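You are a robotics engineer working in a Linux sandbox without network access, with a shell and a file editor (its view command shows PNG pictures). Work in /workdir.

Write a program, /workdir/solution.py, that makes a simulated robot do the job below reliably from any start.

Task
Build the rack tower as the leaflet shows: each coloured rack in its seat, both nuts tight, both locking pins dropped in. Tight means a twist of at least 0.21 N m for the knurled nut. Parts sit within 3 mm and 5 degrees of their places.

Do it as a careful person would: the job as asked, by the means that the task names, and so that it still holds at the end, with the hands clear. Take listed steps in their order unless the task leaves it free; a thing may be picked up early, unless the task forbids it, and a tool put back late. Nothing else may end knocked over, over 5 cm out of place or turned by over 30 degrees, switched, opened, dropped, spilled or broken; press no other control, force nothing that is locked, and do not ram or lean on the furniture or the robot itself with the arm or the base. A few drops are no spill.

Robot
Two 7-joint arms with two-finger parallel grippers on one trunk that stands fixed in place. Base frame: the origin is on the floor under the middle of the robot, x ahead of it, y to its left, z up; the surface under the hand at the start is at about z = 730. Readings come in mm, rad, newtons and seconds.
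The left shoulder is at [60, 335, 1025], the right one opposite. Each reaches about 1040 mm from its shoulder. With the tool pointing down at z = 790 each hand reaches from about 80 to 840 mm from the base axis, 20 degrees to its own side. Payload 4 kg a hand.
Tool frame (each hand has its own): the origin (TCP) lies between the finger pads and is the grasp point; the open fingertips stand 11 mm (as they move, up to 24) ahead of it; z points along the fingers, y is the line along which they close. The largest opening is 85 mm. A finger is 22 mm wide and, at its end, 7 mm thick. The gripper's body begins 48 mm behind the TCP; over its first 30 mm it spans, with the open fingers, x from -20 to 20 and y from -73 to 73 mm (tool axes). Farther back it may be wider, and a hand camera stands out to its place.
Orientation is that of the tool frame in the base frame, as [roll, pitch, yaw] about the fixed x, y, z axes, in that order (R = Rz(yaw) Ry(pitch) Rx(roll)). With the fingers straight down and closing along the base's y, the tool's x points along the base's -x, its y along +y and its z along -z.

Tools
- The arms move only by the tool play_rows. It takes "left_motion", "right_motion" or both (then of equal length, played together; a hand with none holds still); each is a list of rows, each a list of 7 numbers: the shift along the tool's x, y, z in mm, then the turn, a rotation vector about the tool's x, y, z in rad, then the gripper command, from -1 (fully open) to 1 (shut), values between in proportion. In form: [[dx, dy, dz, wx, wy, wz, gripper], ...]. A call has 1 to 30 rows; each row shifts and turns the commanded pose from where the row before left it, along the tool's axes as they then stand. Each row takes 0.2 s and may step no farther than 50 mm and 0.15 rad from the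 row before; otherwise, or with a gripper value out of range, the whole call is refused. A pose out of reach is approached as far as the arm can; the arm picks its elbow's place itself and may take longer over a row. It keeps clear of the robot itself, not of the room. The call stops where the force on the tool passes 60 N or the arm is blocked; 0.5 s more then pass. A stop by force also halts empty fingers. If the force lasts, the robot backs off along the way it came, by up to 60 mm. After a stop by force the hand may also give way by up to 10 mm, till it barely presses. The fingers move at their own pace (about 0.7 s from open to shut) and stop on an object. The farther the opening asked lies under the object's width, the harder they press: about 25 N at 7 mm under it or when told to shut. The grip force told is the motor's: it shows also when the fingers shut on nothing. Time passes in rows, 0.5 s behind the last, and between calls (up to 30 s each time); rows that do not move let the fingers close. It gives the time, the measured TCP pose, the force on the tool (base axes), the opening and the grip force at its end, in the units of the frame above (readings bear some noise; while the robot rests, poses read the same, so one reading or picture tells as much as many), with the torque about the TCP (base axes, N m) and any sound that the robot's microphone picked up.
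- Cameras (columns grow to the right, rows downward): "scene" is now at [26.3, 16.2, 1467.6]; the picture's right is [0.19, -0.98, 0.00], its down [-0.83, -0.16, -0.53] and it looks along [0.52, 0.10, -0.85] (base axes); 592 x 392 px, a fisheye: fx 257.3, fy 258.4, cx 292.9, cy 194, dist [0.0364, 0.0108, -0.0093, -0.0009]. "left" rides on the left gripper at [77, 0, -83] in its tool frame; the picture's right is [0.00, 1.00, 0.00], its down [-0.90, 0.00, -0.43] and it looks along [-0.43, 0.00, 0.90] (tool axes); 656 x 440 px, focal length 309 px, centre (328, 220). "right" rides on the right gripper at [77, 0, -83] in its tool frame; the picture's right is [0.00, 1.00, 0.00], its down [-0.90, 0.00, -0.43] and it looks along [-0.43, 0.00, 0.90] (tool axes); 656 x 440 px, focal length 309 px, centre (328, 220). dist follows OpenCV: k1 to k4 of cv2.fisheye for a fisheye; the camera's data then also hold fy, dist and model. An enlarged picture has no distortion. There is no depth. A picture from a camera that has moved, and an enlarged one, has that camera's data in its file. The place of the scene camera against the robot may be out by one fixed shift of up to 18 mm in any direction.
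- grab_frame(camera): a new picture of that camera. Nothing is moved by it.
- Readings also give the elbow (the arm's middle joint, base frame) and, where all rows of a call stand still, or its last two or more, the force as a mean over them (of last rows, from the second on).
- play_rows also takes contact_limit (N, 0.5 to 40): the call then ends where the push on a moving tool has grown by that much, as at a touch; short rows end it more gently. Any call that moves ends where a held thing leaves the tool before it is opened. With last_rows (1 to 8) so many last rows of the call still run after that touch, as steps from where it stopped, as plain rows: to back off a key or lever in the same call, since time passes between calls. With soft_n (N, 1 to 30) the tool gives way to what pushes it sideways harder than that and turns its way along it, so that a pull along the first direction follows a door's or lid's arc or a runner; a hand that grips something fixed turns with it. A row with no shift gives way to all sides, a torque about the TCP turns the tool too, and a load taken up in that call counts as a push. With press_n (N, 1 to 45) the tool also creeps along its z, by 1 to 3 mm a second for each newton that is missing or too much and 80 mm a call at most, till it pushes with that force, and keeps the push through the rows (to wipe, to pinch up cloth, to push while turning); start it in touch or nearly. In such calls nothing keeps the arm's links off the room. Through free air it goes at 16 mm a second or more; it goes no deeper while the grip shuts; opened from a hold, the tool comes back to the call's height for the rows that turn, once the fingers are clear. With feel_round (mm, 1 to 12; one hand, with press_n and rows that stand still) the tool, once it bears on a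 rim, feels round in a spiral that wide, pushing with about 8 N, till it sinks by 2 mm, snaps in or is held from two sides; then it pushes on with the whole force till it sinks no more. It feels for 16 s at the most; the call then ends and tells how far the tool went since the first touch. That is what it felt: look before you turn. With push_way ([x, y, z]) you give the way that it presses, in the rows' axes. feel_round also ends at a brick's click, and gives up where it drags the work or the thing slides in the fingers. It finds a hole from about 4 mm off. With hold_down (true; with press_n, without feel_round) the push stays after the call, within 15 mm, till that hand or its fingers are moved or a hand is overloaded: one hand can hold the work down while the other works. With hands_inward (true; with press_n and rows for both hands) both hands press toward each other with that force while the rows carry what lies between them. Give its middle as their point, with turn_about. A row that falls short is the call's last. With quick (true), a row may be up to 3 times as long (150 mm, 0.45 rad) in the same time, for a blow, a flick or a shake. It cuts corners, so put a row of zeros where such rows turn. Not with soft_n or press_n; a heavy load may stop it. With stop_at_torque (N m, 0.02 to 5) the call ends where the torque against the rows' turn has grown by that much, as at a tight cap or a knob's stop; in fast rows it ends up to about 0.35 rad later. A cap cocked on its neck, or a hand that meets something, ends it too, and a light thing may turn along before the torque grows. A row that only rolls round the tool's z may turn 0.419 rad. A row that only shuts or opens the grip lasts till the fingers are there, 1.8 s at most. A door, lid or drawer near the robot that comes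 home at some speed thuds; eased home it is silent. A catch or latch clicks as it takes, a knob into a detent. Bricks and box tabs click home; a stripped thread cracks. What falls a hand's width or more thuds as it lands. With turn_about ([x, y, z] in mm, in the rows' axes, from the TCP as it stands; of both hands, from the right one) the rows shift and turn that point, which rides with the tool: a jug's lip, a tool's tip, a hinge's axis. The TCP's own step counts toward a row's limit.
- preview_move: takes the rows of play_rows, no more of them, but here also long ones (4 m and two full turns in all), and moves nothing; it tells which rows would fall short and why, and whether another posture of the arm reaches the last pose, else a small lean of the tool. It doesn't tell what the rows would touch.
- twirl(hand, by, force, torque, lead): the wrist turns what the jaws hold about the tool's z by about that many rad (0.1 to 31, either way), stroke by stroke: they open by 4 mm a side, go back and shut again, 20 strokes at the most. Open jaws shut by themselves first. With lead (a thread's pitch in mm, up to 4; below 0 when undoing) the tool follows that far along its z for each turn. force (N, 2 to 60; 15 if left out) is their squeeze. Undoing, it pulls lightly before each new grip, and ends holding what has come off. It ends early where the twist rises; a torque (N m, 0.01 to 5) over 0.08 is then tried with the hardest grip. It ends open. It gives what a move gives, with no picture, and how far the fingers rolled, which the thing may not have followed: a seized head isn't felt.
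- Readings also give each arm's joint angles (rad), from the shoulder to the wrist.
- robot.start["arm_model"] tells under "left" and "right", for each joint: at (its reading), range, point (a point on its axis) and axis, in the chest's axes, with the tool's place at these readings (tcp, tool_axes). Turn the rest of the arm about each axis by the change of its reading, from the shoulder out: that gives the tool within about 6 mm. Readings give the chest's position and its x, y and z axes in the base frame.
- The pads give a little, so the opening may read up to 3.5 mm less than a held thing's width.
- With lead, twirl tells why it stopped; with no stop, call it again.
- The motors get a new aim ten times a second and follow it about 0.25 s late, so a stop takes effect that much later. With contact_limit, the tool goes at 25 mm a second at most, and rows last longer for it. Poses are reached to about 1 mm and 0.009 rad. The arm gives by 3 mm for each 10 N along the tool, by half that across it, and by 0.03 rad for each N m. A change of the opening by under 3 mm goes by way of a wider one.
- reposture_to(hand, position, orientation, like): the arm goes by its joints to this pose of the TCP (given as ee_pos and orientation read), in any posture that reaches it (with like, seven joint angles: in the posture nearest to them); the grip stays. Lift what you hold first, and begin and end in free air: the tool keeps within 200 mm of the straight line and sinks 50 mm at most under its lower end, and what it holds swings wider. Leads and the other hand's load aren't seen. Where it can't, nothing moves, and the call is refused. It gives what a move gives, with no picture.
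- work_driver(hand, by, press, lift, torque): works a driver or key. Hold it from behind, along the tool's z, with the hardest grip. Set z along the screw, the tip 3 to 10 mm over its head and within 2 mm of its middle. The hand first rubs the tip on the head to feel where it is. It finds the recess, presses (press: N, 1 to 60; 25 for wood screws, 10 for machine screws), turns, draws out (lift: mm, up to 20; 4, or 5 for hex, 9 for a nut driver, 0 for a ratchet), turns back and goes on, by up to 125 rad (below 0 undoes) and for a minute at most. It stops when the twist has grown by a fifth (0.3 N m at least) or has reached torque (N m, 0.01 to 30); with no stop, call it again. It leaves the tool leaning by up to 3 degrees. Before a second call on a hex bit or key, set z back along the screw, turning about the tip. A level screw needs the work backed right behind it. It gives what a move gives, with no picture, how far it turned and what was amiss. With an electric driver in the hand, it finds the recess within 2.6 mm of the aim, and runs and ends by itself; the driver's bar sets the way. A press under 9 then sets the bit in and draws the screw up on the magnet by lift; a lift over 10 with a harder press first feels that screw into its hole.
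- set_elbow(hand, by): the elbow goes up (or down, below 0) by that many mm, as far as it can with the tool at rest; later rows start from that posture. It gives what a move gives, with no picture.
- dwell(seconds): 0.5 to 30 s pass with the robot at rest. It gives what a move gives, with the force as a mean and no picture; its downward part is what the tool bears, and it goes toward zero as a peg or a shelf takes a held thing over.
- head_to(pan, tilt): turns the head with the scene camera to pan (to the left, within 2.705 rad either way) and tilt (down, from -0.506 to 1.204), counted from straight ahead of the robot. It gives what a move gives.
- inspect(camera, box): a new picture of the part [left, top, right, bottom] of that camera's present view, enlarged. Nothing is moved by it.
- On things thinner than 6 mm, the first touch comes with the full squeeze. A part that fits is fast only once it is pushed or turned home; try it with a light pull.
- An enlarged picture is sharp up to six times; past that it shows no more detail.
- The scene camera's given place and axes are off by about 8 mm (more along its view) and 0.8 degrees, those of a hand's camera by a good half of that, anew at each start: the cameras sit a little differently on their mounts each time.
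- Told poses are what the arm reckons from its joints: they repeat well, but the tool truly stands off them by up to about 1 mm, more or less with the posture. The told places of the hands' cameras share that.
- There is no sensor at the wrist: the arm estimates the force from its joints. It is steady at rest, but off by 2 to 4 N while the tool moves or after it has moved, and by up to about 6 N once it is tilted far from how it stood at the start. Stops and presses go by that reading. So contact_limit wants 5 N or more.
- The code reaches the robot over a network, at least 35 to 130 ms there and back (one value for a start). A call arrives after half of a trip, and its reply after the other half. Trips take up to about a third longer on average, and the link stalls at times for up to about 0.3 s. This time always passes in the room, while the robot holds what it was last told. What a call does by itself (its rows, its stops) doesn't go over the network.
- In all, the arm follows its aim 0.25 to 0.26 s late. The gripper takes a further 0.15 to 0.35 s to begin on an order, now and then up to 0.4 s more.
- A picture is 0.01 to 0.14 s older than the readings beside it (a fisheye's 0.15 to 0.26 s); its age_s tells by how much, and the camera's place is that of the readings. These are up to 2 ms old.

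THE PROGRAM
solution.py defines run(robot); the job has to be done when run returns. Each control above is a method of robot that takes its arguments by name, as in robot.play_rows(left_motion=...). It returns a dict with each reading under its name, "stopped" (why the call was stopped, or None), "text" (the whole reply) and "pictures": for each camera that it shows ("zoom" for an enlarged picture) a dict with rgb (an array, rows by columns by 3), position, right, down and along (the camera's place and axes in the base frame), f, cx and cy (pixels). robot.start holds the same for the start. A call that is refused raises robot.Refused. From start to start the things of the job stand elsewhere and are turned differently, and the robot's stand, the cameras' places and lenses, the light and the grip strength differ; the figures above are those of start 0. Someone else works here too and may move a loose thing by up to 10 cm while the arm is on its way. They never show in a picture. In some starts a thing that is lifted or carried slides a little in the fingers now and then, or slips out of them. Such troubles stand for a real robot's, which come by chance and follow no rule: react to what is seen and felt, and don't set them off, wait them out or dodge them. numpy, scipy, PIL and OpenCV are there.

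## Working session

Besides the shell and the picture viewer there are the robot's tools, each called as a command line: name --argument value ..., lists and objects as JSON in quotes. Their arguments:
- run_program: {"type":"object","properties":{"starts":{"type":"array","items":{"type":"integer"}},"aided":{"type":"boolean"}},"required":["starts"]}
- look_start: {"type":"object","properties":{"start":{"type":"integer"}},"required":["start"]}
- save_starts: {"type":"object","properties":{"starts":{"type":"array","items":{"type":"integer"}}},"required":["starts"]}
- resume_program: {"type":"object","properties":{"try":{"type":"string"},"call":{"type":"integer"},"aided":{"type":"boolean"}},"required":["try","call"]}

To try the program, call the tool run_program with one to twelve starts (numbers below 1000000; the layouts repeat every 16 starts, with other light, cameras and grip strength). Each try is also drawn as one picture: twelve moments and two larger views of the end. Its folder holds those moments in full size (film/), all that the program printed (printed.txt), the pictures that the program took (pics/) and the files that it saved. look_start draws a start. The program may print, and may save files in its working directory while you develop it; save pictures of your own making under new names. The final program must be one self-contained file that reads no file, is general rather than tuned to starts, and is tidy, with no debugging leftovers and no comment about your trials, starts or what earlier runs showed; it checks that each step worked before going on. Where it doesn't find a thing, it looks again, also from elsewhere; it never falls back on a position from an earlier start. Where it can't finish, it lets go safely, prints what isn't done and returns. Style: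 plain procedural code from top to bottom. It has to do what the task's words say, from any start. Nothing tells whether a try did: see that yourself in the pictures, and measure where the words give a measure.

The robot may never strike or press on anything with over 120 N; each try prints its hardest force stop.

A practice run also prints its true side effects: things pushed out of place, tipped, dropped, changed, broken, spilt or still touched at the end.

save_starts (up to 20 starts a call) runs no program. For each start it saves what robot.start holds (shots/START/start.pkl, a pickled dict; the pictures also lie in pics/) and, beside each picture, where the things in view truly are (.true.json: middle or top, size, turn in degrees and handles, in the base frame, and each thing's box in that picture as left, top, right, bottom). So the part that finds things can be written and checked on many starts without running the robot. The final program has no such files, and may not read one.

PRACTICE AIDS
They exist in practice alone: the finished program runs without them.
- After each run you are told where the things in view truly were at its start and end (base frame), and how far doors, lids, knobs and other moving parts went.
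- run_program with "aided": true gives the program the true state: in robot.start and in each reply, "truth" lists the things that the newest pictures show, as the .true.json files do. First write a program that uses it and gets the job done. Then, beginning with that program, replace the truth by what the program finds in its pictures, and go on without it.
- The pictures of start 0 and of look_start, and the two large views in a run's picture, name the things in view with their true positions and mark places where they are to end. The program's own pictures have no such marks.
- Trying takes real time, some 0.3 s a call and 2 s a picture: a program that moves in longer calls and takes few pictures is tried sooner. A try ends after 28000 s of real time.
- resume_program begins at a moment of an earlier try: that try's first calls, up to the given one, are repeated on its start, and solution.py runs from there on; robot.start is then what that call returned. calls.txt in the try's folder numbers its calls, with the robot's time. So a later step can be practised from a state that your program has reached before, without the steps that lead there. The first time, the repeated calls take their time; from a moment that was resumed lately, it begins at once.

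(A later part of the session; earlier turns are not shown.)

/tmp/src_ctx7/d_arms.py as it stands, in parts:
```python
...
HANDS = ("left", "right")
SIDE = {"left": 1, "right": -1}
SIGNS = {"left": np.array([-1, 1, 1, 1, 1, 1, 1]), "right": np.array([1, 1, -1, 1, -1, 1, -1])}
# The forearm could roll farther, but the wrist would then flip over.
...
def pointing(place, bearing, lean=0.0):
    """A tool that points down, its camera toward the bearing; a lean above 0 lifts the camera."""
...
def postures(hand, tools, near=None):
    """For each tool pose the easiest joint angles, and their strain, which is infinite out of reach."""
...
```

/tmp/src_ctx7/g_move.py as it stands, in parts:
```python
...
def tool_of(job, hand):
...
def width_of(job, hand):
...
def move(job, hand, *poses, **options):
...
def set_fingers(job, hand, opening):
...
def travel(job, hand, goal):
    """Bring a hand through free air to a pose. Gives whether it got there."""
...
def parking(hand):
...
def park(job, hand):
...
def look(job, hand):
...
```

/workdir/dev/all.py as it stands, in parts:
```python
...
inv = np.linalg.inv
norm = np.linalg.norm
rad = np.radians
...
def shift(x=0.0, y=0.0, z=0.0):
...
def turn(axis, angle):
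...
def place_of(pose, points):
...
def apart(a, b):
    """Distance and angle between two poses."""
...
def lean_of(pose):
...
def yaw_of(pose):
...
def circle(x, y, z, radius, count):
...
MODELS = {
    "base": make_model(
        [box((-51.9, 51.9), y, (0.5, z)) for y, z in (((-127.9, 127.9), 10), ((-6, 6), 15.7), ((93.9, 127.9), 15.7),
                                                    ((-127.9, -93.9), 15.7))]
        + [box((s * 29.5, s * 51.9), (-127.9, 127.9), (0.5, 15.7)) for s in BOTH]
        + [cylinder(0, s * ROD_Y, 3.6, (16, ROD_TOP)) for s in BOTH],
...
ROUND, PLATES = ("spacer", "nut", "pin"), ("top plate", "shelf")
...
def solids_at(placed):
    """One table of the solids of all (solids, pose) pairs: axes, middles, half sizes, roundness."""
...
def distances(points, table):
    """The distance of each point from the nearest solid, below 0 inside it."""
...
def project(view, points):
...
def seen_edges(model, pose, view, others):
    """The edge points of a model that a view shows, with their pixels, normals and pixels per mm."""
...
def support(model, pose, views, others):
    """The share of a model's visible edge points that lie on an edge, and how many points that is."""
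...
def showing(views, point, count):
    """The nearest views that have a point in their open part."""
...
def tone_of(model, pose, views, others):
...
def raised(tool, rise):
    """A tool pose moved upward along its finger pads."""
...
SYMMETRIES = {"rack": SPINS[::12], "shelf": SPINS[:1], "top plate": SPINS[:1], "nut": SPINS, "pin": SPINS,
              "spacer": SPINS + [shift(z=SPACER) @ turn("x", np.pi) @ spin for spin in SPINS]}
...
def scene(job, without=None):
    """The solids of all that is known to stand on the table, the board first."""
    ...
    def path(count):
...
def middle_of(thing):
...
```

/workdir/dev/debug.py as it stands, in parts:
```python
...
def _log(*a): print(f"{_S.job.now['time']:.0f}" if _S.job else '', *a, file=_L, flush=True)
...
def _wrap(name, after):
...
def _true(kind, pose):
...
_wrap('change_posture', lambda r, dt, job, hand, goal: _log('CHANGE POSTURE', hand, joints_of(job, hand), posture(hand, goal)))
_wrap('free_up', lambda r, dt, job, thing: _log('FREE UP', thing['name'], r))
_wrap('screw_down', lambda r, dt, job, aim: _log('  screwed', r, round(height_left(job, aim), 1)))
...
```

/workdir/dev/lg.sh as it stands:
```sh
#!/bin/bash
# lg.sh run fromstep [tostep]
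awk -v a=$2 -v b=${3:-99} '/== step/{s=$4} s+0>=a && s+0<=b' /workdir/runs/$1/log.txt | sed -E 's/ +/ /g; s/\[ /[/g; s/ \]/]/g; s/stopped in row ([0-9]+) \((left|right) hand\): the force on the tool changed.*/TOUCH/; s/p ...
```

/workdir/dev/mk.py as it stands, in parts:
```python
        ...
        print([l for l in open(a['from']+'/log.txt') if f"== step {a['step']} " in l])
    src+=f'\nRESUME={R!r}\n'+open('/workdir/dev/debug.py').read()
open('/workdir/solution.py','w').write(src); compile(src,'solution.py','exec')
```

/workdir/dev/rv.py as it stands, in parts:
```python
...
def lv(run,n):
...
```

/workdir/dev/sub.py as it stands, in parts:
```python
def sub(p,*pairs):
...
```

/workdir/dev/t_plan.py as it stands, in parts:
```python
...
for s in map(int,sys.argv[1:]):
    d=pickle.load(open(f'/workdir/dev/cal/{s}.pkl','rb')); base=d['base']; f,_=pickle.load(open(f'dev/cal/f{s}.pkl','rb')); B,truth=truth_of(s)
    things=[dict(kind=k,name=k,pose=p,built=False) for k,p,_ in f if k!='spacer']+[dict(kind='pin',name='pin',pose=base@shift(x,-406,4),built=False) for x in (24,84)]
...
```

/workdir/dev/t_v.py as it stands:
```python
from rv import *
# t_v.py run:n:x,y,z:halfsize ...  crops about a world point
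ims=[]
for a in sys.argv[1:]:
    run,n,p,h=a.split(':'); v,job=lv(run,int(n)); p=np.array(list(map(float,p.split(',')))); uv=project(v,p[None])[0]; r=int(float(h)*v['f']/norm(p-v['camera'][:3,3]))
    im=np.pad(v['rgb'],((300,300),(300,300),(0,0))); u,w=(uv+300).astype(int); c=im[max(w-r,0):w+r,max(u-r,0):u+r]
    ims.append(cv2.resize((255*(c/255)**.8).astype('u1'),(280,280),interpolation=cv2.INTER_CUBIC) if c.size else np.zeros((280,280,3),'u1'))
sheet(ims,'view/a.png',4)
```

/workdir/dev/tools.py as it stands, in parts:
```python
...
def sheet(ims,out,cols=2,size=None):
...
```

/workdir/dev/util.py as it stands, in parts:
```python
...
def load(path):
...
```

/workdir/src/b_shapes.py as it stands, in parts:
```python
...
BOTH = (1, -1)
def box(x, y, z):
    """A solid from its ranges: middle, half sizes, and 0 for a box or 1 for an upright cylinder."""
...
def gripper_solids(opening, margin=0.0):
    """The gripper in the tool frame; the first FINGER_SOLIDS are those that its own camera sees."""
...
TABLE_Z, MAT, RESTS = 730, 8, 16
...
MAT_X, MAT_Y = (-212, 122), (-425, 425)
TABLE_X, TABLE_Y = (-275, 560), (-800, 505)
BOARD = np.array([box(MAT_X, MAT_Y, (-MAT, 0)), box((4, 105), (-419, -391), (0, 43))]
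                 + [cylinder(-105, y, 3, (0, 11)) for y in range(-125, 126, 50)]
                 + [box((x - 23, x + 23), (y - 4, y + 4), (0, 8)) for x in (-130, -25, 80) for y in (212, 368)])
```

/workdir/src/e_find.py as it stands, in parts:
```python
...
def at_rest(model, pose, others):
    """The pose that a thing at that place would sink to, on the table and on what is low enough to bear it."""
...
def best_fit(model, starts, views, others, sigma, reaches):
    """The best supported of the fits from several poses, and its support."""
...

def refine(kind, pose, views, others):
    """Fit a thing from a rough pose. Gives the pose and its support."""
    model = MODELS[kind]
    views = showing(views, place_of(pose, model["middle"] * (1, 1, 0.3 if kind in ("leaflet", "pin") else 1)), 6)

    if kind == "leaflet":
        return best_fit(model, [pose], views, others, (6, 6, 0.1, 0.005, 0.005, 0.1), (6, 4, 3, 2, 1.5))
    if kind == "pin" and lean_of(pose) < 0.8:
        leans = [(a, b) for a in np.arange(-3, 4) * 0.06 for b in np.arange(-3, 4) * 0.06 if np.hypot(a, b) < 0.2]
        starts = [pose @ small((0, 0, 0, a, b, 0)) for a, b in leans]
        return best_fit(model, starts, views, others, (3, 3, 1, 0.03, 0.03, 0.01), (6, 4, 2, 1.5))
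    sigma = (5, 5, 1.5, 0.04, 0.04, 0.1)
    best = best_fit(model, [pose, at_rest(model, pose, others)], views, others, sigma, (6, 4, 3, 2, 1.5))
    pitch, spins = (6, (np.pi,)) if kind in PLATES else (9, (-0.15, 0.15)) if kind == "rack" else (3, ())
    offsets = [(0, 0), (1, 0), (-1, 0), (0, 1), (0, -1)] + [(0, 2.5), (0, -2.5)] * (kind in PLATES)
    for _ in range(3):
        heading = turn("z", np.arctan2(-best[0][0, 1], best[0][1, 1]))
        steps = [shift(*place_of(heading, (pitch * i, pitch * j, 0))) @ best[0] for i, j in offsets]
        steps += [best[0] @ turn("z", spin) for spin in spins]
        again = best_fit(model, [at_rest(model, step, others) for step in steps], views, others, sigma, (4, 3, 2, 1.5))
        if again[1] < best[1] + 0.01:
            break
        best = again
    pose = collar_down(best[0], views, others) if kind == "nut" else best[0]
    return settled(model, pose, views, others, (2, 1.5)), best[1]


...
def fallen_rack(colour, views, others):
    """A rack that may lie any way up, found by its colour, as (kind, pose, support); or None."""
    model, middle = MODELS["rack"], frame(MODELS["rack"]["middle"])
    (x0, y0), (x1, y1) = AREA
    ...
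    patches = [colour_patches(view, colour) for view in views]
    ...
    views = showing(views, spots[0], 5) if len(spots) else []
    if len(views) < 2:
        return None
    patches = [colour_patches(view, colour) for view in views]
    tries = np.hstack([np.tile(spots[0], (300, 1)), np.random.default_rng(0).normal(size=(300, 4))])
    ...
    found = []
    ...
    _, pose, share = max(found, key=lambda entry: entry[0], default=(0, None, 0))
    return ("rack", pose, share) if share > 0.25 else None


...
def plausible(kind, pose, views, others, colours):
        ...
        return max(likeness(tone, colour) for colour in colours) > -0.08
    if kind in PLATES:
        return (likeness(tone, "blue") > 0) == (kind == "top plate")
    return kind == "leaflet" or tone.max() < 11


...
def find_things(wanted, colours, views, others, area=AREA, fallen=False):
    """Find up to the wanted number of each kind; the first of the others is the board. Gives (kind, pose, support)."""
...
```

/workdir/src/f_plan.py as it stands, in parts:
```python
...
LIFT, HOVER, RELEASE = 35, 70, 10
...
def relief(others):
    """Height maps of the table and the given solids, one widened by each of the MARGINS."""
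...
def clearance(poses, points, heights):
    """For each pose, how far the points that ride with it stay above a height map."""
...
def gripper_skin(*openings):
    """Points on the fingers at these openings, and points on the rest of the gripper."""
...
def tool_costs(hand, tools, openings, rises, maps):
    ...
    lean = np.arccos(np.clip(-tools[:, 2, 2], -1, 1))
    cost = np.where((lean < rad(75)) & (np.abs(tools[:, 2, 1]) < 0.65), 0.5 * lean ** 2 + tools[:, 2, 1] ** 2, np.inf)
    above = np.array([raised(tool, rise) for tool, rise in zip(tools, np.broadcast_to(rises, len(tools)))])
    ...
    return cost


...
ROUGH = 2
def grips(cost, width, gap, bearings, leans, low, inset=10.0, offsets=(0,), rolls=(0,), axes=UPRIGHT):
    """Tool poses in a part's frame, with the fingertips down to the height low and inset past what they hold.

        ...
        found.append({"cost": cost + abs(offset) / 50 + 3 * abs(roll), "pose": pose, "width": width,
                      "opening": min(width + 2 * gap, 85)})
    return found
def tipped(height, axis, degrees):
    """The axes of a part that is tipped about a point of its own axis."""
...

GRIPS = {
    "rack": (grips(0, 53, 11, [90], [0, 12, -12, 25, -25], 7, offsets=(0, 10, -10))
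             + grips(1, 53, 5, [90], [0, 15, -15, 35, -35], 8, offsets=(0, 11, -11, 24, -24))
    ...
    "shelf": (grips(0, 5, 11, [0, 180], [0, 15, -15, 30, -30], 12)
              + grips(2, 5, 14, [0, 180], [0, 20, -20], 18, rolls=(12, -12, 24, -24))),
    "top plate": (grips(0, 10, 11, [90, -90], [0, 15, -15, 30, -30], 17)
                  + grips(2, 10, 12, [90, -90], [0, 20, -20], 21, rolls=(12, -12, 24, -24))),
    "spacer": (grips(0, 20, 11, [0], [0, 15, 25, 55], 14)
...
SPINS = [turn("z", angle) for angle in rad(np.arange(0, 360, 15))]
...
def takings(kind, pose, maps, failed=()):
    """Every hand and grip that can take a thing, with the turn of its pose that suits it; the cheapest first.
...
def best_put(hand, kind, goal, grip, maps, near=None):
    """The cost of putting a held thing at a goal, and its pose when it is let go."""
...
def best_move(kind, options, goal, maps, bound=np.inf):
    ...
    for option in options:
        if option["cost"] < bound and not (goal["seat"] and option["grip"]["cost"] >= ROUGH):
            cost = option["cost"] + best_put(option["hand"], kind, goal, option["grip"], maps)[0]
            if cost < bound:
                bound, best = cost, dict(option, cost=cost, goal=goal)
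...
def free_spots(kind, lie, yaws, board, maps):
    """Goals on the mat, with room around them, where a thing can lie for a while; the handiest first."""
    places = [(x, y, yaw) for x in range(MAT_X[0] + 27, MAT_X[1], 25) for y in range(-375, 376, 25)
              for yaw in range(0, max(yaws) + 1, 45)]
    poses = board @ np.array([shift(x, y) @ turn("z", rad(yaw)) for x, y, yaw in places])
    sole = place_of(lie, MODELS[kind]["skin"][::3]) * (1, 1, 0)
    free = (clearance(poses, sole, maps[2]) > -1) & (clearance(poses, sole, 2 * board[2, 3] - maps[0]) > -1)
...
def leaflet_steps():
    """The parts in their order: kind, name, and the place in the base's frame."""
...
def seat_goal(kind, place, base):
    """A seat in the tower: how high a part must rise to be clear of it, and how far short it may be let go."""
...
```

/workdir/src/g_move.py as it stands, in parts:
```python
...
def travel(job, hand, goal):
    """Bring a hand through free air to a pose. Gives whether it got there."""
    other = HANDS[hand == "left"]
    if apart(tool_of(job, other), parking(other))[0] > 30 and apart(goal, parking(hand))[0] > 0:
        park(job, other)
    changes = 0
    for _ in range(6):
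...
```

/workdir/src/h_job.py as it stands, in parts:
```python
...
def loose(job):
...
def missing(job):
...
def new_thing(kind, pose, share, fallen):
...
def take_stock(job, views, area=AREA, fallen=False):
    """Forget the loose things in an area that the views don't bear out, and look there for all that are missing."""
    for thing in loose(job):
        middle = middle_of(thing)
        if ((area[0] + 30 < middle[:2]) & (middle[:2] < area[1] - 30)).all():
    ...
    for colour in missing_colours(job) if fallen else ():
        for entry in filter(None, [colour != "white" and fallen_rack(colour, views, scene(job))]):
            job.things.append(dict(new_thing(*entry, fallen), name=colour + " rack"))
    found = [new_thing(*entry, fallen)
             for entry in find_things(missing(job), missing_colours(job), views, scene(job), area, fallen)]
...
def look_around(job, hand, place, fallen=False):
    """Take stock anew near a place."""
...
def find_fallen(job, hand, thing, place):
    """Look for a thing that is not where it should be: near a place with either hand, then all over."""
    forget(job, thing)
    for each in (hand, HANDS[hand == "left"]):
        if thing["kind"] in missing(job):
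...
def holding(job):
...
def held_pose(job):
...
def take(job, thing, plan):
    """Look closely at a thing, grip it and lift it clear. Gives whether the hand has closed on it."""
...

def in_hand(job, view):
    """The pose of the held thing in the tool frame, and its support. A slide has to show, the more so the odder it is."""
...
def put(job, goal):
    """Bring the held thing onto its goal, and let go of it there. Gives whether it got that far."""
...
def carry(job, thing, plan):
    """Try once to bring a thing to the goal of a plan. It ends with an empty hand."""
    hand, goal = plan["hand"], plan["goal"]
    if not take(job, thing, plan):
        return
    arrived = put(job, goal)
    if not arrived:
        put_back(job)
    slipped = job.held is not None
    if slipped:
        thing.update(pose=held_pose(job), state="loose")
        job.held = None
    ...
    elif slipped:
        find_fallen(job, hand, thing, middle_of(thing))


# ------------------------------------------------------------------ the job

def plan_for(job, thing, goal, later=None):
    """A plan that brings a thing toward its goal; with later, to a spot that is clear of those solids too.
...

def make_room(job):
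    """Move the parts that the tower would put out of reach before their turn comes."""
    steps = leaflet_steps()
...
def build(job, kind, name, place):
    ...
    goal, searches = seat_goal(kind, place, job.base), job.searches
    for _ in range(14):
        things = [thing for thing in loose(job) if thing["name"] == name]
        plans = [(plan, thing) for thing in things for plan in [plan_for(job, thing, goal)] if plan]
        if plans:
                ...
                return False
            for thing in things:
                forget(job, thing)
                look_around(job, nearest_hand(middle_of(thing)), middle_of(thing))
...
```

View /workdir/view/a.png

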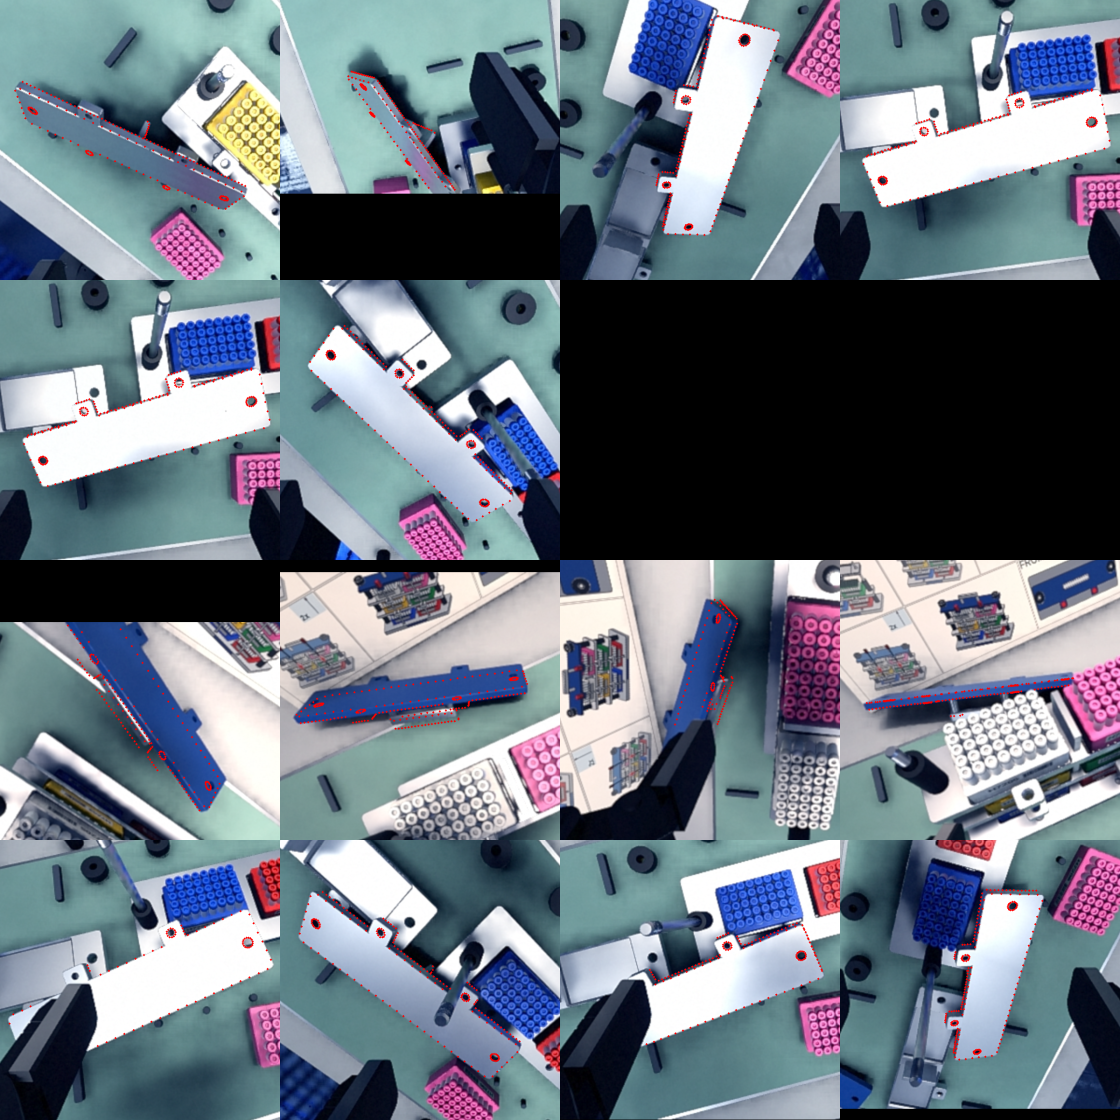

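```bash
cd /workdir; cat > /tmp/e5.py <<'E'
import sys; sys.path.insert(0,'/workdir/dev')
from sub import sub
sub('src/e_find.py',
('''        steps += [best[0] @ turn("z", spin) for spin in spins]
        again = best_fit(model, [at_rest(model, step, others) for step in steps], views, others, sigma, (4, 3, 2, 1.5))
''','''        spun = [best[0] @ turn("z", spin) for spin in spins]
        starts = [at_rest(model, step, others) for step in steps + spun] + spun * int(lean_of(best[0]) > 0.5)
        again = best_fit(model, starts, views, others, sigma, (4, 3, 2, 1.5))
'''))
sub('src/h_job.py',
('''        for entry in filter(None, [colour != "white" and fallen_rack(colour, views, scene(job))]):
            job.things.append(dict(new_thing(*entry, fallen), name=colour + " rack"))
''','''        standing = [entry for entry in find_things({"rack": 1}, [colour], views, scene(job), area) if entry[2] > 0.6]
        for entry in standing or (fallen_rack(colour, views, scene(job)) if colour != "white" else []):
            job.things.append(dict(new_thing(*entry, fallen), name=colour + " rack"))
'''))
sub('src/e_find.py',
('''found by its colour, as (kind, pose, support); or None."""''','''found by its colour. Gives a list of at most one (kind, pose, support)."""'''),
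('''    if len(views) < 2:
        return None
    patches''','''    if len(views) < 2:
        return []
    patches'''),
('''    return ("rack", pose, share) if share > 0.25 else None''','''    return [("rack", pose, share)] if share > 0.25 else []'''))
E
python3 /tmp/e5.py; rm view/o?_*; timeout 560 dev/par.sh dev/t_ov.py "014_start5:97:4:750,140:top plate" 017_start105:62:4:667,182:shelf 017_start105:131:12:600,260:shelf 017_start105:66:4:667,182:shelf; cat > /tmp/f.py <<'E'
import pickle,glob,os,re
for d in sorted(glob.glob('runs/*')):
    if not os.path.exists(d+'/log.txt'): continue
    for l in open(d+'/log.txt'):
        m=re.search(r'STOCK v(\d+) 4 views.* (\w+ rack)\[\s*(\S+)\s+(\S+)\s+(\S+)\]/(\d+)/(\S+) (true.*?tilt \d+)?',l)
        if m and int(m[6])>12: print(d[5:],*[x for x in m.groups()])
E
python3 /tmp/f.py | sed -E 's/ +/ /g'
```

```text
014_start5:97:4:750,140:top plate [754.0, 142.0, 749.0] 135 52s ['top plate[740. 146. 759.]/126/0.57']
017_start105:62:4:667,182:shelf [608.0, 262.0, 762.0] 165 107s ['pink rack[526. 126. 760.]/0/0.92', 'shelf[608. 262. 761.]/165/0.79']
017_start105:131:12:600,260:shelf [588.0, 259.0, 773.0] 128 93s ['shelf[588. 260. 774.]/128/0.85']
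017_start105:66:4:667,182:shelf [608.0, 262.0, 762.0] 165 130s ['pink rack[526. 126. 760.]/0/0.92', 'shelf[482. 255. 760.]/121/0.74']
013_start14 96 green rack 660. 170. 876. 94 0.64 None
014_start1 56 yellow rack 676. -127. 760. 90 0.79 true[-0. 1. 1.] tilt 90
014_start1 94 pink rack 446. -199. 766. 93 0.40 true[-0. -0. -2.] tilt 90
014_start3 96 white rack 529. -166. 764. 90 0.87 true[ 0. 0. -0.] tilt 90
014_start4 34 red rack 458. -176. 782. 45 0.54 true[-1. 0. 2.] tilt 43
014_start4 39 white rack 297. 70. 774. 112 0.61 true[ 96. -189. -14.] tilt 0
017_start101 68 blue rack 826. -209. 751. 180 0.72 true[1. 1. 1.] tilt 180
017_start105 62 pink rack 526. 129. 758. 31 0.35 true[ 1. -3. 2.] tilt 0
017_start105 66 pink rack 525. 127. 759. 162 0.76 true[ 2. -1. 1.] tilt 0
017_start105 100 pink rack 533. 122. 773. 22 0.34 true[ -6. 4. -13.] tilt 0
017_start108 45 blue rack 759. -285. 757. 103 0.70 true[-0. -1. -1.] tilt 102
```

```bash
cd /workdir; cat > /tmp/g.py <<'E'
import sys; sys.path.insert(0,'/workdir/dev')
from rv import *
ims=[]
for run,n,kind in (('017_start105',66,'shelf'),('014_start5',97,'top plate')):
    job=pickle.load(open(f'/tmp/job_{run}_{n}.pkl','rb')); views=[lv(run,i)[0] for i in range(n-3,n+1)]; t=[t for t in job.things if t['kind']==kind][-1]; M=MODELS[kind]; o=scene(job,t)
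    print(len(showing(views,place_of(t['pose'],M['middle']),6)),[np.round(support(M,t['pose'],[v],o),2) for v in views],tone_of(M,t['pose'],views,o))
    if kind!='shelf':
        for p in (t['pose']@turn('z',np.pi),at_rest(M,t['pose']@turn('z',np.pi),o)):
            for sg in ((5,5,1.5,.04,.04,.1),(5,5,5,.15,.15,.1)):
                q,s=best_fit(M,[p],views,o,sg,(4,3,2,1.5)); print(place_of(p,M['middle']).round(),np.degrees(lean_of(p)).round(),place_of(q,M['middle']).round(),np.degrees(lean_of(q)).round(),s)
    for v in views:
        im=cv2.resize((255*(v['rgb']/255)**.8).astype('u1'),None,fx=2,fy=2)
        for u in seen_edges(M,t['pose'],v,o)[1]: cv2.circle(im,tuple((2*u+.5).astype(int)),2,(255,0,0),-1)
        u,w=(2*project(v,middle_of(t)[None])[0]+600).astype(int); im=np.pad(im,((600,600),(600,600),(0,0)))
        ims.append(cv2.resize(im[w-300:w+300,u-300:u+300],(280,280),interpolation=cv2.INTER_AREA))
sheet(ims,'view/a.png',4)
E
python3 /tmp/g.py
```

```text
2 [array([  0.27, 222.  ]), array([  0.51, 315.  ]), array([  0.44, 200.  ]), array([  0.11, 142.  ])] [11.78  12.112 12.568]
3 [array([  0.37, 227.  ]), array([  0.39, 178.  ]), array([  0.27, 133.  ]), array([  0.91, 200.  ])] [ 5.415  7.721 11.458]
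[750. 143. 745.] 126.0 [750. 143. 745.] 127.0 0.5139701904055877
[750. 143. 745.] 126.0 [750. 143. 745.] 127.0 0.5154236998893995
[750. 143. 749.] 135.0 [755. 142. 744.] 142.0 0.5208132200402501
[750. 143. 749.] 135.0 [755. 142. 744.] 142.0 0.5092166566606279
```

View /workdir/view/a.png

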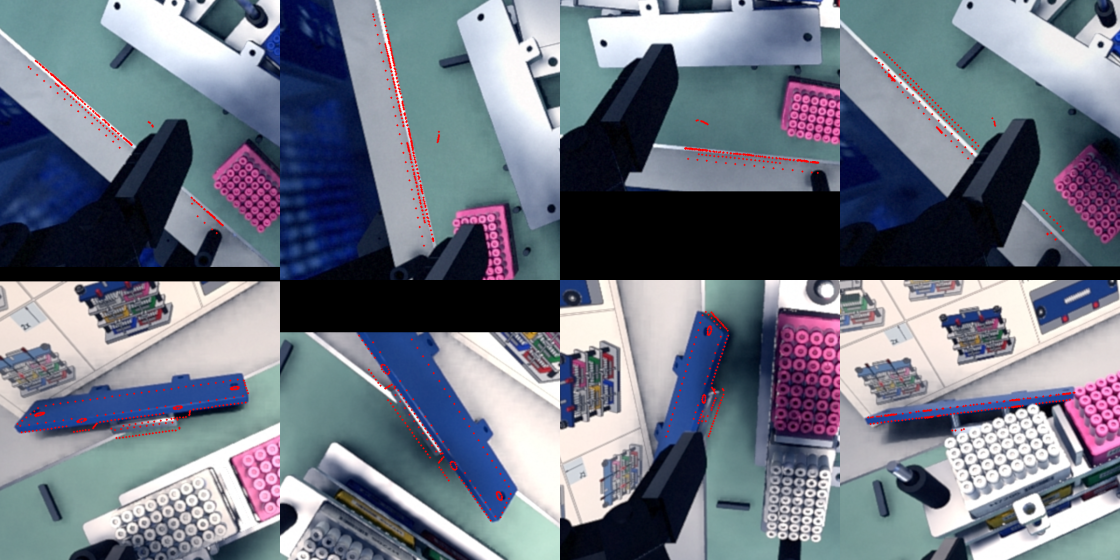

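```bash
cd /workdir; cat > /tmp/e6.py <<'E'
import sys; sys.path.insert(0,'/workdir/dev')
from sub import sub
sub('src/e_find.py',
('''
    if kind == "leaflet":
        return best_fit(''','''    if kind in PLATES:
        views = [view for view in views if not edge_on(pose, view)]
    if kind == "leaflet":
        return best_fit('''),
('''def refine(kind''','''def edge_on(pose, view):
    """Whether a view shows a plate as little more than a line, which any straight edge would match."""
    eye = place_of(inv(pose), view["camera"][:3, 3])
    return abs(eye[2]) < 0.3 * norm(eye)


def refine(kind'''),
('''        starts = [at_rest(model, step, others) for step in steps + spun] + spun * int(lean_of(best[0]) > 0.5)
''','''        starts = [at_rest(model, step, others) for step in steps + spun]
        if kind in PLATES and lean_of(best[0]) > 0.5:
            starts += [each @ shift(x, 0, z) @ turn("y", roll)
                       for each, x, z, roll in product([best[0]] + spun, (-4, 4), (-3, 3), (-0.08, 0.08))]
'''))
E
python3 /tmp/e6.py; timeout 560 dev/par.sh dev/t_ov.py "014_start5:97:4:750,140:top plate" "014_start5:101:4:750,140:top plate" "014_start5:113:12:750,140:top plate" 017_start105:131:12:600,260:shelf 017_start105:66:4:667,182:shelf 017_start105:143:12:600,260:shelf
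```

```text
014_start5:97:4:750,140:top plate [754.0, 142.0, 749.0] 135 40s ['top plate[755. 142. 751.]/134/0.77']
014_start5:101:4:750,140:top plate [754.0, 142.0, 749.0] 135 43s ['top plate[755. 141. 750.]/135/0.91']
014_start5:113:12:750,140:top plate [754.0, 142.0, 749.0] 135 49s ['top plate[755. 141. 751.]/135/0.82']
017_start105:131:12:600,260:shelf [588.0, 259.0, 773.0] 128 97s ['shelf[588. 260. 775.]/128/0.85']
017_start105:66:4:667,182:shelf [608.0, 262.0, 762.0] 165 233s ['pink rack[526. 126. 760.]/0/0.92', 'shelf[608. 262. 759.]/166/0.67']
017_start105:143:12:600,260:shelf [588.0, 259.0, 773.0] 128 178s ['shelf[588. 259. 773.]/128/0.83']
```

```bash
cd /workdir; cat > /tmp/e7.py <<'E'
import sys; sys.path.insert(0,'/workdir/dev')
from sub import sub
sub('src/d_arms.py',('''SIDE = {"left": 1, "right": -1}
''','''SIDE, OTHER = {"left": 1, "right": -1}, {"left": "right", "right": "left"}
'''))
sub('src/b_shapes.py',
('''BOARD = np.array(''','''REST_X, REST_Y = (-130, -25, 80), 290
BOARD = np.array('''),
('''[box((x - 23, x + 23), (y - 4, y + 4), (0, 8)) for x in (-130, -25, 80) for y in (212, 368)])''',
'''[box((x - 23, x + 23), (REST_Y + s * 74, REST_Y + s * 82), (0, 8)) for x in REST_X for s in BOTH])'''))
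sub('src/f_plan.py',
('(np.abs(tools[:, 2, 1]) < 0.65)','(np.abs(tools[:, 2, 1]) < 0.72)'),
('''                      "opening": min(width + 2 * gap, 85)})''','''                      "opening": min(width + 2 * gap, 85), "hand over": False})'''),
('''GRIPS = {
''','''# An overturned plate is taken across its back or by a tab, and handed to the other hand.
FROM_BEHIND = [{**grip, "hand over": True} for grip in
               grips(3, 59, 8, [90, -90], [0, 20, -20], -8, offsets=(0, 20, -20), axes=tipped(4, "x", 180))
               + grips(3, 8, 10, [90, -90], [0, 20, -20], 26, offsets=(50, -50), axes=tipped(4.5, "y", -90))]

GRIPS = {
'''),
('''18, rolls=(12, -12, 24, -24))),''','''18, rolls=(12, -12, 24, -24)) + FROM_BEHIND),'''),
('''21, rolls=(12, -12, 24, -24))),''','''21, rolls=(12, -12, 24, -24)) + FROM_BEHIND),'''),
('''        if option["cost"] < bound and not (goal["seat"] and option["grip"]["cost"] >= ROUGH):
            cost = option["cost"] + best_put(option["hand"], kind, goal, option["grip"], maps)[0]
''','''        hand, grip = option["hand"], option["grip"]
        if option["cost"] < bound and not (goal["seat"] and grip["cost"] >= ROUGH):
            if grip["hand over"]:
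                hand, grip = OTHER[hand], GRIPS[kind][0]
            cost = option["cost"] + best_put(hand, kind, goal, grip, maps)[0]
'''),
(('''    places = [(x, y, yaw) for x in range(MAT_X''','''    sole = place_of(lie'''),
'''    poses = [shift(x, y) @ turn("z", rad(yaw)) for x in range(MAT_X[0] + 27, MAT_X[1], 25)
             for y in range(-375, 376, 25) for yaw in range(0, max(yaws) + 1, 45)]
    poses = board @ np.array(poses + [shift(x, REST_Y, RESTS - MAT) for x in REST_X if kind in PLATES])
'''))
sub('src/g_move.py',
('''    other = HANDS[hand == "left"]
    if apart(tool_of(job, other), parking(other))[0] > 30 and apart(goal, parking(hand))[0] > 0:
        park(job, other)
''','''    other = OTHER[hand]
    idle = not job.held or job.held["hand"] == hand
    if idle and apart(tool_of(job, other), parking(other))[0] > 30 and apart(goal, parking(hand))[0] > 0:
        park(job, other)
'''))
sub('src/h_job.py',
('(hand, HANDS[hand == "left"])','(hand, OTHER[hand])'),
('''def in_hand(job, view):''','''def meeting(job, grip):
    """The pose in which the hand that holds a plate best offers it to the other hand's grip."""
    hand, heights = job.held["hand"], relief(scene(job))[3]
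    offers = np.array([pointing((430, y, z), rad(bearing * SIDE[hand]), rad(90)) @ spin
                       for y, z, bearing, spin in product((0, 80, -80), (1040, 1100), (-90, -70), SPINS)])
    plates = offers @ job.held["pose"]
    takes = plates @ grip["pose"]
    costs = postures(hand, offers)[1] + 10 * np.maximum(takes[:, 2, 2], 0)
    costs += postures(OTHER[hand], takes)[1] + postures(OTHER[hand], takes @ shift(z=-2 * HOVER))[1]
    body, skin = gripper_skin(85)[1], MODELS[job.held["thing"]["kind"]]["skin"]
    for poses, points in ((offers, body), (takes, body), (plates, skin)):
        costs += 20 * (clearance(poses, points, heights) < 25)
    return offers[costs.argmin()]


def hand_over(job, goal):
    """Pass a plate that is held from behind to the other hand, which takes its handle. Gives whether it did."""
    held, kind = job.held, job.held["thing"]["kind"]
    giver, taker, grip = held["hand"], OTHER[held["hand"]], GRIPS[kind][0]
    job.opening[taker] = grip["opening"]
    if not (travel(job, giver, meeting(job, grip)) and holding(job)):
        return False
    if not travel(job, taker, held_pose(job) @ grip["pose"] @ shift(z=-2 * HOVER)):
        return False
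    move(job, taker, held_pose(job) @ grip["pose"] @ shift(z=-HOVER))
    tool = tool_of(job, giver)
    starts = [tool @ shift(z=slide) @ turn("y", swing) @ held["pose"]
              for slide, swing in product((0, 6), np.arange(-3, 4) * 0.1)]
    pose, share = best_fit(MODELS[kind], starts, [look(job, taker)], [(gripper_solids(width_of(job, giver)), tool)],
                           (3, 3, 3, 0.04, 0.04, 0.04), (6, 4, 3, 2, 1.5))
    tool = (pose if share > 0.4 else held_pose(job)) @ grip["pose"]
    move(job, taker, tool @ shift(z=-LIFT), tool, contact_limit=12)
    if apart(tool_of(job, taker), tool)[0] < 5:
        set_fingers(job, taker, 0)
    passed = -2.5 < width_of(job, taker) - grip["width"] < 3.5
    leaver, opening = (giver, held["grip"]["opening"]) if passed else (taker, grip["opening"])
    set_fingers(job, leaver, opening)
    move(job, leaver, tool_of(job, leaver) @ shift(z=-2 * HOVER))
    if passed:
        held.update(hand=taker, grip=grip, width=width_of(job, taker), taken=goal["pose"] @ grip["pose"], lift=LIFT,
                    gripped=inv(grip["pose"]), pose=inv(grip["pose"]))
    return passed


def in_hand(job, view):'''),
('''    hand, goal = plan["hand"], plan["goal"]
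    if not take(job, thing, plan):
        return
    arrived = put(job, goal)
    if not arrived:
''','''    if not take(job, thing, plan):
        return
    goal = plan["goal"]
    ready = not plan["grip"]["hand over"] or hand_over(job, goal)
    hand = job.held["hand"]
    arrived = ready and put(job, goal)
    if not arrived:
'''),
('''        find_fallen(job, hand, thing, middle_of(thing))


# ---''','''        find_fallen(job, hand, thing, middle_of(thing))
    elif goal["seat"] and missing(job):
        look_around(job, hand, goal["pose"][:3, 3], fallen=True)


# ---'''),
('''def make_room(job):
    """Move the parts that the tower would put out of reach before their turn comes."""''',
'''def make_room(job, things):
    """Move those of the things that the tower would bury or put out of reach before their turn comes."""'''),
('''    for thing in loose(job):
        index = last''','''    for thing in things:
        index = last'''),
('''    for _ in range(14):
        things = [''','''    for _ in range(14):
        make_room(job, [thing for thing in loose(job) if thing["fallen"] and thing["name"] != name])
        things = ['''),
('''            make_room(job)
''','''            make_room(job, loose(job))
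'''))
E
python3 /tmp/e7.py; cat > dev/t_ho.py <<'E'
from rv import *
for f in sys.argv[1:]:
    job=pickle.load(open(f'/tmp/job_{f}.pkl','rb')); th=[t for t in loose(job) if t['kind'] in PLATES and lean_of(t['pose'])>1][0]; kind=th['kind']
    _,_,place=[s for s in leaflet_steps() if s[0]==kind][-1]; goal=seat_goal(kind,place,job.base); t=time.time()
    o=takings(kind,th['pose'],relief(scene(job,th))); print(f,[(x['hand'],round(float(x['cost']),1),x['grip']['width']) for x in o[:6]])
    p=plan_for(job,th,goal)
    if not p: print('no plan'); continue
    print('  ->',p['hand'],round(p['cost'],1),p['grip']['width'],p['goal']['seat'],p['goal']['pose'][:3,3].round(),np.degrees(yaw_of(p['goal']['pose'])).round(),np.degrees(lean_of(p['goal']['pose'])).round(),f'{time.time()-t:.1f}s')
    th['state']='held'
    for hand in HANDS:
      for g in FROM_BEHIND[0:30:4] if f==sys.argv[1] else [p['grip']]:
        job.held={'thing':th,'hand':hand,'pose':inv(g['pose'])}; m=meeting(job,GRIPS[kind][0]); tk=m@job.held['pose']@GRIPS[kind][0]['pose']
        a,b=postures(hand,[m]),postures(OTHER[hand],[tk@shift(z=-140)])
        gap=distances(place_of(tk,np.vstack(gripper_skin(27,5))),solids_at([(gripper_solids(g['opening']),m)])).min()
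        print('    ',hand,g['width'],m[:3,3].round(),m[:3,2].round(1),tk[:3,2].round(1),a[0][0].round(1),a[1].round(1),b[0][0].round(1),b[1].round(1),round(gap))
E
python3 dev/t_ho.py 014_start5_97 017_start105_62 017_start105_131 | sed -E 's/ +/ /g'
```

```text
014_start5_97 []
no plan
017_start105_62 [('left', 3.1, 59), ('left', 3.1, 59), ('left', 3.1, 59), ('left', 3.1, 59), ('left', 3.3, 59), ('left', 3.3, 59)]
 -> right 4.5 59 False [540. 420. 746.] 0.0 0.0 0.6s
 left 59 [ 430. 0. 1040.] [-0. -1. -0.] [ 0. 0.9 -0.3] [ 0.1 0.7 0. 2.1 -1.6 1.6 -0.3] [0.5] [-0.3 0.4 -0. 1.9 -1.1 1.6 -2.4] [0.2] 27
 right 59 [ 430. 80. 1040.] [ 0. 1. -0.] [-0.1 -0.9 -0.3] [ 0.3 0.7 -0. 2.1 1.3 -1.5 2.6] [0.3] [-0.8 0.6 -0.5 1.7 -0.8 1.6 0.4] [0.3] 27
017_start105_131 [('left', 5.5, 8), ('left', 5.5, 8)]
 -> left 6.5 8 False [485. -70. 738.] -180.0 0.0 0.5s
 left 8 [ 430. -80. 1040.] [-0. -1. -0.] [ 0.3 0. -1. ] [ 0.3 0.7 0. 2.1 1.3 -1.5 -1.6] [0.3] [ 0.7 -0.1 0. 1.5 0.2 1.5 -1.9] [0.] 29
 right 8 [ 430. 80. 1040.] [ 0. 1. -0.] [ 0.3 -0. -1. ] [ 0.3 0.7 -0. 2.1 1.3 -1.5 1.5] [0.3] [ 0.6 0.1 0. 1.3 0.1 1.6 -2.5] [0.] 29
```

```bash
cd /workdir; cat > /tmp/e8.py <<'E'
import sys; sys.path.insert(0,'/workdir/dev')
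from sub import sub
sub('src/f_plan.py',
('''               + grips(3, 8, 10, [90, -90], [0, 20, -20], 26, offsets=(50, -50), axes=tipped(4.5, "y", -90))]
''','''               + grips(3, 8, 10, [90, -90], [0, 20, -20], 26, offsets=(50, -50), axes=tipped(4.5, "y", -90))
               + grips(4.5, 8, 10, [90, -90], [0, 20, -20], 14, offsets=(36, -36), axes=tipped(4.5, "y", 90))]
'''),
('across its back or by a tab, and','across its back, by a tab or by its edge, and'))
E
python3 /tmp/e8.py; cat >> dev/debug.py <<'E'
E
python3 - <<'E'
p='/workdir/dev/debug.py'; s=open(p).read()
s=s.replace("_wrap('free_up'","_wrap('hand_over', lambda r, dt, job, goal: _log(f'HAND OVER v{_S.n}', r, job.held['hand'], [width_of(job, h) for h in HANDS], _true(job.held['thing']['kind'], held_pose(job))))\n_wrap('free_up'")
open(p,'w').write(s)
E
python3 dev/t_ho.py 014_start5_97 | head -3; python3 dev/mk.py from=runs/017_start105 step=5 last=5 inject=dev/inj3.py
```

```text
014_start5_97 []
no plan
["404 == step 5 call 260 ('shelf', 'shelf', (0, 0, 58))\n"]
```

resume_program --try "runs/017_start105" --call 260 --aided true

```text
start 105: the program ran to its end; ended at 542 s after 74 calls; force stops 0; side effects: none; picture: runs/018_start105/film.png
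truly, at the start (base frame, mm): blue half rack middle [677.0, -186.0, 760.0], turned -5.0 degrees; tower spacer middle [434.0, 117.0, 751.0], turned -94.0 degrees; red half rack middle [640.0, -70.0, 760.0], turned -90.0 degrees; tower spacer middle [809.0, 317.0, 751.0], turned 167.0 degrees; tower shelf middle [531.0, 420.0, 763.0], turned -90.0 degrees; yellow half rack middle [457.0, -15.0, 760.0], turned 175.0 degrees; tower spacer middle [728.0, -88.0, 759.0], turned -121.0 degrees; green half rack middle [573.0, -242.0, 760.0], turned 51.0 degrees; tower spacer middle [469.0, -141.0, 759.0], turned -44.0 degrees; tower shelf middle [636.0, 420.0, 763.0], turned -90.0 degrees; white half rack middle [826.0, -152.0, 756.0], turned -77.0 degrees; tower spacer middle [472.0, 256.0, 759.0], turned -52.0 degrees; pink half rack middle [530.0, 126.0, 760.0], turned 84.0 degrees; tower spacer middle [788.0, 112.0, 759.0], turned 82.0 degrees; tower top plate middle [832.0, 480.0, 761.0], turned 161.0 degrees; locking pin middle [693.0, -275.0, 831.0], turned -90.0 degrees
truly, at the end (base frame, mm): blue half rack middle [670.0, 179.0, 770.0], turned 90.0 degrees; tower spacer middle [434.0, 117.0, 751.0], turned -94.0 degrees; red half rack middle [669.0, 81.0, 770.0], turned -90.0 degrees; tower spacer middle [809.0, 317.0, 751.0], turned 167.0 degrees; tower shelf middle [603.0, 229.0, 774.0], turned -93.0 degrees; yellow half rack middle [457.0, -15.0, 760.0], turned 175.0 degrees; tower spacer middle [728.0, -88.0, 759.0], turned -121.0 degrees; green half rack middle [573.0, -242.0, 760.0], turned 51.0 degrees; tower shelf middle [661.0, 130.0, 813.0], turned -90.0 degrees; white half rack middle [826.0, -152.0, 756.0], turned -77.0 degrees; pink half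 rack middle [524.0, 126.0, 760.0], turned 85.0 degrees; tower spacer middle [788.0, 112.0, 759.0], turned 82.0 degrees; tower top plate middle [832.0, 480.0, 761.0], turned 161.0 degrees; locking pin middle [693.0, -275.0, 831.0], turned -90.0 degrees; locking pin middle [754.0, -274.0, 831.0], turned -90.0 degrees; knurled nut middle [769.0, 214.0, 747.0], turned 139.0 degrees
Not done: spacer, spacer, yellow rack, green rack, shelf, spacer, spacer, white rack, pink rack, top plate, nut, nut, pin, pin
```

```bash
cd /workdir; W=200 dev/lg.sh 018_start105 5 | head -60
```

```text
404 == step 5 call 0 ('shelf', 'shelf', (0, 0, 58))
404 take shelf [540 420 746] left cost 0.0 lean [0 0 0] seat
412 v1 track shelf [540 420 746] [0.2 0.1 0 0 0 0.1] sup 0.80 true[0 0 0] tilt 0
412 #5 c12 F [-0.6 -1.1 -0.7] w 27.3 
418 took True w 5.9
418 #9 play_rows {} F [-0.2 0.1 -1] w 19.9 heard: thud
422 DROPPED shelf [670 155 960] w 0.0
422 travel left False [670 130 971] [0.2 24.8 24.8 0 0.5 -1.6] [0.39 0.89 0.39 0.66 -0.3 1.64 -0.13]
422 LINE UP failed, w 0.0
422 PUT BACK, still held: True
436 BOARD [0 0 0 0 0 0]
454 STOCK v8 4 views 169s {} pink rack[523 126 759]/0/0.94 true[1 0 1] tilt 0 shelf[604 229 772]/121/0.81 true[0 -1 2] tilt 121
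454 take shelf [645 420 746] left cost 0.0 lean [0 0 0] seat
489 v9 track shelf [645 420 746] [-0.1 -0.1 0 0 0 0] sup 0.79 true[0 0 0] tilt 0
489 #44 c12 F [-0.5 -1 -1.3] w 26.9 
496 took True w 5.9
500 v10 in_hand [0.1 0 -0.5 -0.1 -0.3 0.1] sup 0.68 0.8s true[0 -1 0] tilt 0
500 seat [0.11 0.25 0]
501 #52 c10 F [-2 -0.5 -3.4] w 5.9 TOUCH
504 #53 play_rows {'press_n': 12, 'feel_round': 4, 'push_way': [-0.004999979166692708, -0.008592440445664103, 0.9999505838667829]} F [-0.4 -0.6 -4.3] w 5.9 
504 TEXT left joints allow a turn about the tool's z of: [3.665, -3.142]
517 #54 c10 F [0.4 0.6 -0.1] w 5.9 
518 left -0.0 off [0 0.6 0 0 -0.1 0.1]
535 BOARD [0 0 0 0 0 0]
536 v14 seat check False [-0.3 -0.5 0 -0.1 0 0.2] sup 0.87 true[0 0 -1] tilt 0
542 END cpu 176 calls 74 views 14
```

```bash
cd /workdir; cat > dev/t_why2.py <<'E'
from rv import *
v,job=lv(sys.argv[1],int(sys.argv[2])); name=sys.argv[3]
th=[t for t in loose(job) if t['name']==name and t['fallen']][-1]; print(th['pose'].round(2))
maps=relief(scene(job,th)); kind=th['kind']; out=[]
for g in GRIPS[kind]:
  for S in SYMMETRIES[kind]:
    tool=th['pose']@S@g['pose']; lean=np.degrees(np.arccos(-tool[2,2]))
    if lean>75 or abs(tool[2,1])>.72: continue
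    f,b=gripper_skin(g['opening'],g['width']); ab=raised(tool,LIFT); cl=[round(float(clearance([t],q,m)[0])) for t in (tool,ab) for q,m in ((f,maps[0]),(b,maps[1]))]
    out.append((min(cl),f"c{g['cost']:.1f} w{g['width']} lean {lean:.0f} {tool[:3,2].round(1)} cam {tool[:3,0].round(1)} at {tool[:3,3].round()} {[np.round(max(postures(h,[tool,ab])[1]),1).tolist() for h in HANDS]} {cl}"))
for _,l in sorted(out,key=lambda e:-e[0])[:12]: print(l)
E
python3 dev/t_why2.py 018_start105 9 shelf | sed -E 's/ +/ /g'; python3 dev/t_v.py 018_start105:{5,6,7,8}:604,229,772:150
```

```text
[[ -0.52 0.1 0.85 584.24]
 [ 0. 0.99 -0.12 230.66]
 [ -0.85 -0.06 -0.52 773.76]
 [ 0. 0. 0. 1. ]]
c4.0 w8 lean 39 [-0.5 -0.3 -0.8] cam [-0.1 0.9 -0.3] at [621. 286. 813.] [inf, inf] [42, 68, 72, 111]
c4.0 w8 lean 35 [-0.5 0.3 -0.8] cam [-0.3 -0.9 -0.2] at [610. 175. 820.] [inf, inf] [15, 52, 31, 85]
c4.0 w8 lean 35 [-0.5 0.3 -0.8] cam [0.3 0.9 0.2] at [610. 175. 820.] [inf, inf] [15, -8, 31, 35]
c4.0 w8 lean 39 [-0.5 -0.3 -0.8] cam [ 0.1 -0.9 0.3] at [621. 286. 813.] [inf, inf] [42, -14, 72, 26]
c4.0 w8 lean 32 [-0.5 0. -0.9] cam [-0.1 -1. 0.1] at [619. 280. 811.] [inf, inf] [42, -24, 49, 17]
c4.0 w8 lean 39 [-0.5 -0.3 -0.8] cam [-0.1 0.9 -0.3] at [611. 186. 819.] [inf, inf] [13, -39, 31, 0]
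c4.0 w8 lean 32 [-0.5 0. -0.9] cam [-0.1 -1. 0.1] at [609. 180. 817.] [inf, inf] [15, -40, 35, 1]
c4.0 w8 lean 32 [-0.5 0. -0.9] cam [ 0.1 1. -0.1] at [609. 180. 817.] [inf, inf] [15, -45, 35, -4]
c4.0 w8 lean 32 [-0.5 0. -0.9] cam [ 0.1 1. -0.1] at [619. 280. 811.] [inf, inf] [42, -46, 49, -5]
c4.0 w8 lean 39 [-0.5 -0.3 -0.8] cam [ 0.1 -0.9 0.3] at [611. 186. 819.] [inf, inf] [13, -59, 31, -18]
c4.0 w8 lean 35 [-0.5 0.3 -0.8] cam [0.3 0.9 0.2] at [620. 274. 814.] [inf, inf] [-90, -71, -79, -52]
c4.0 w8 lean 35 [-0.5 0.3 -0.8] cam [-0.3 -0.9 -0.2] at [620. 274. 814.] [inf, inf] [-90, -71, -79, -52]
```

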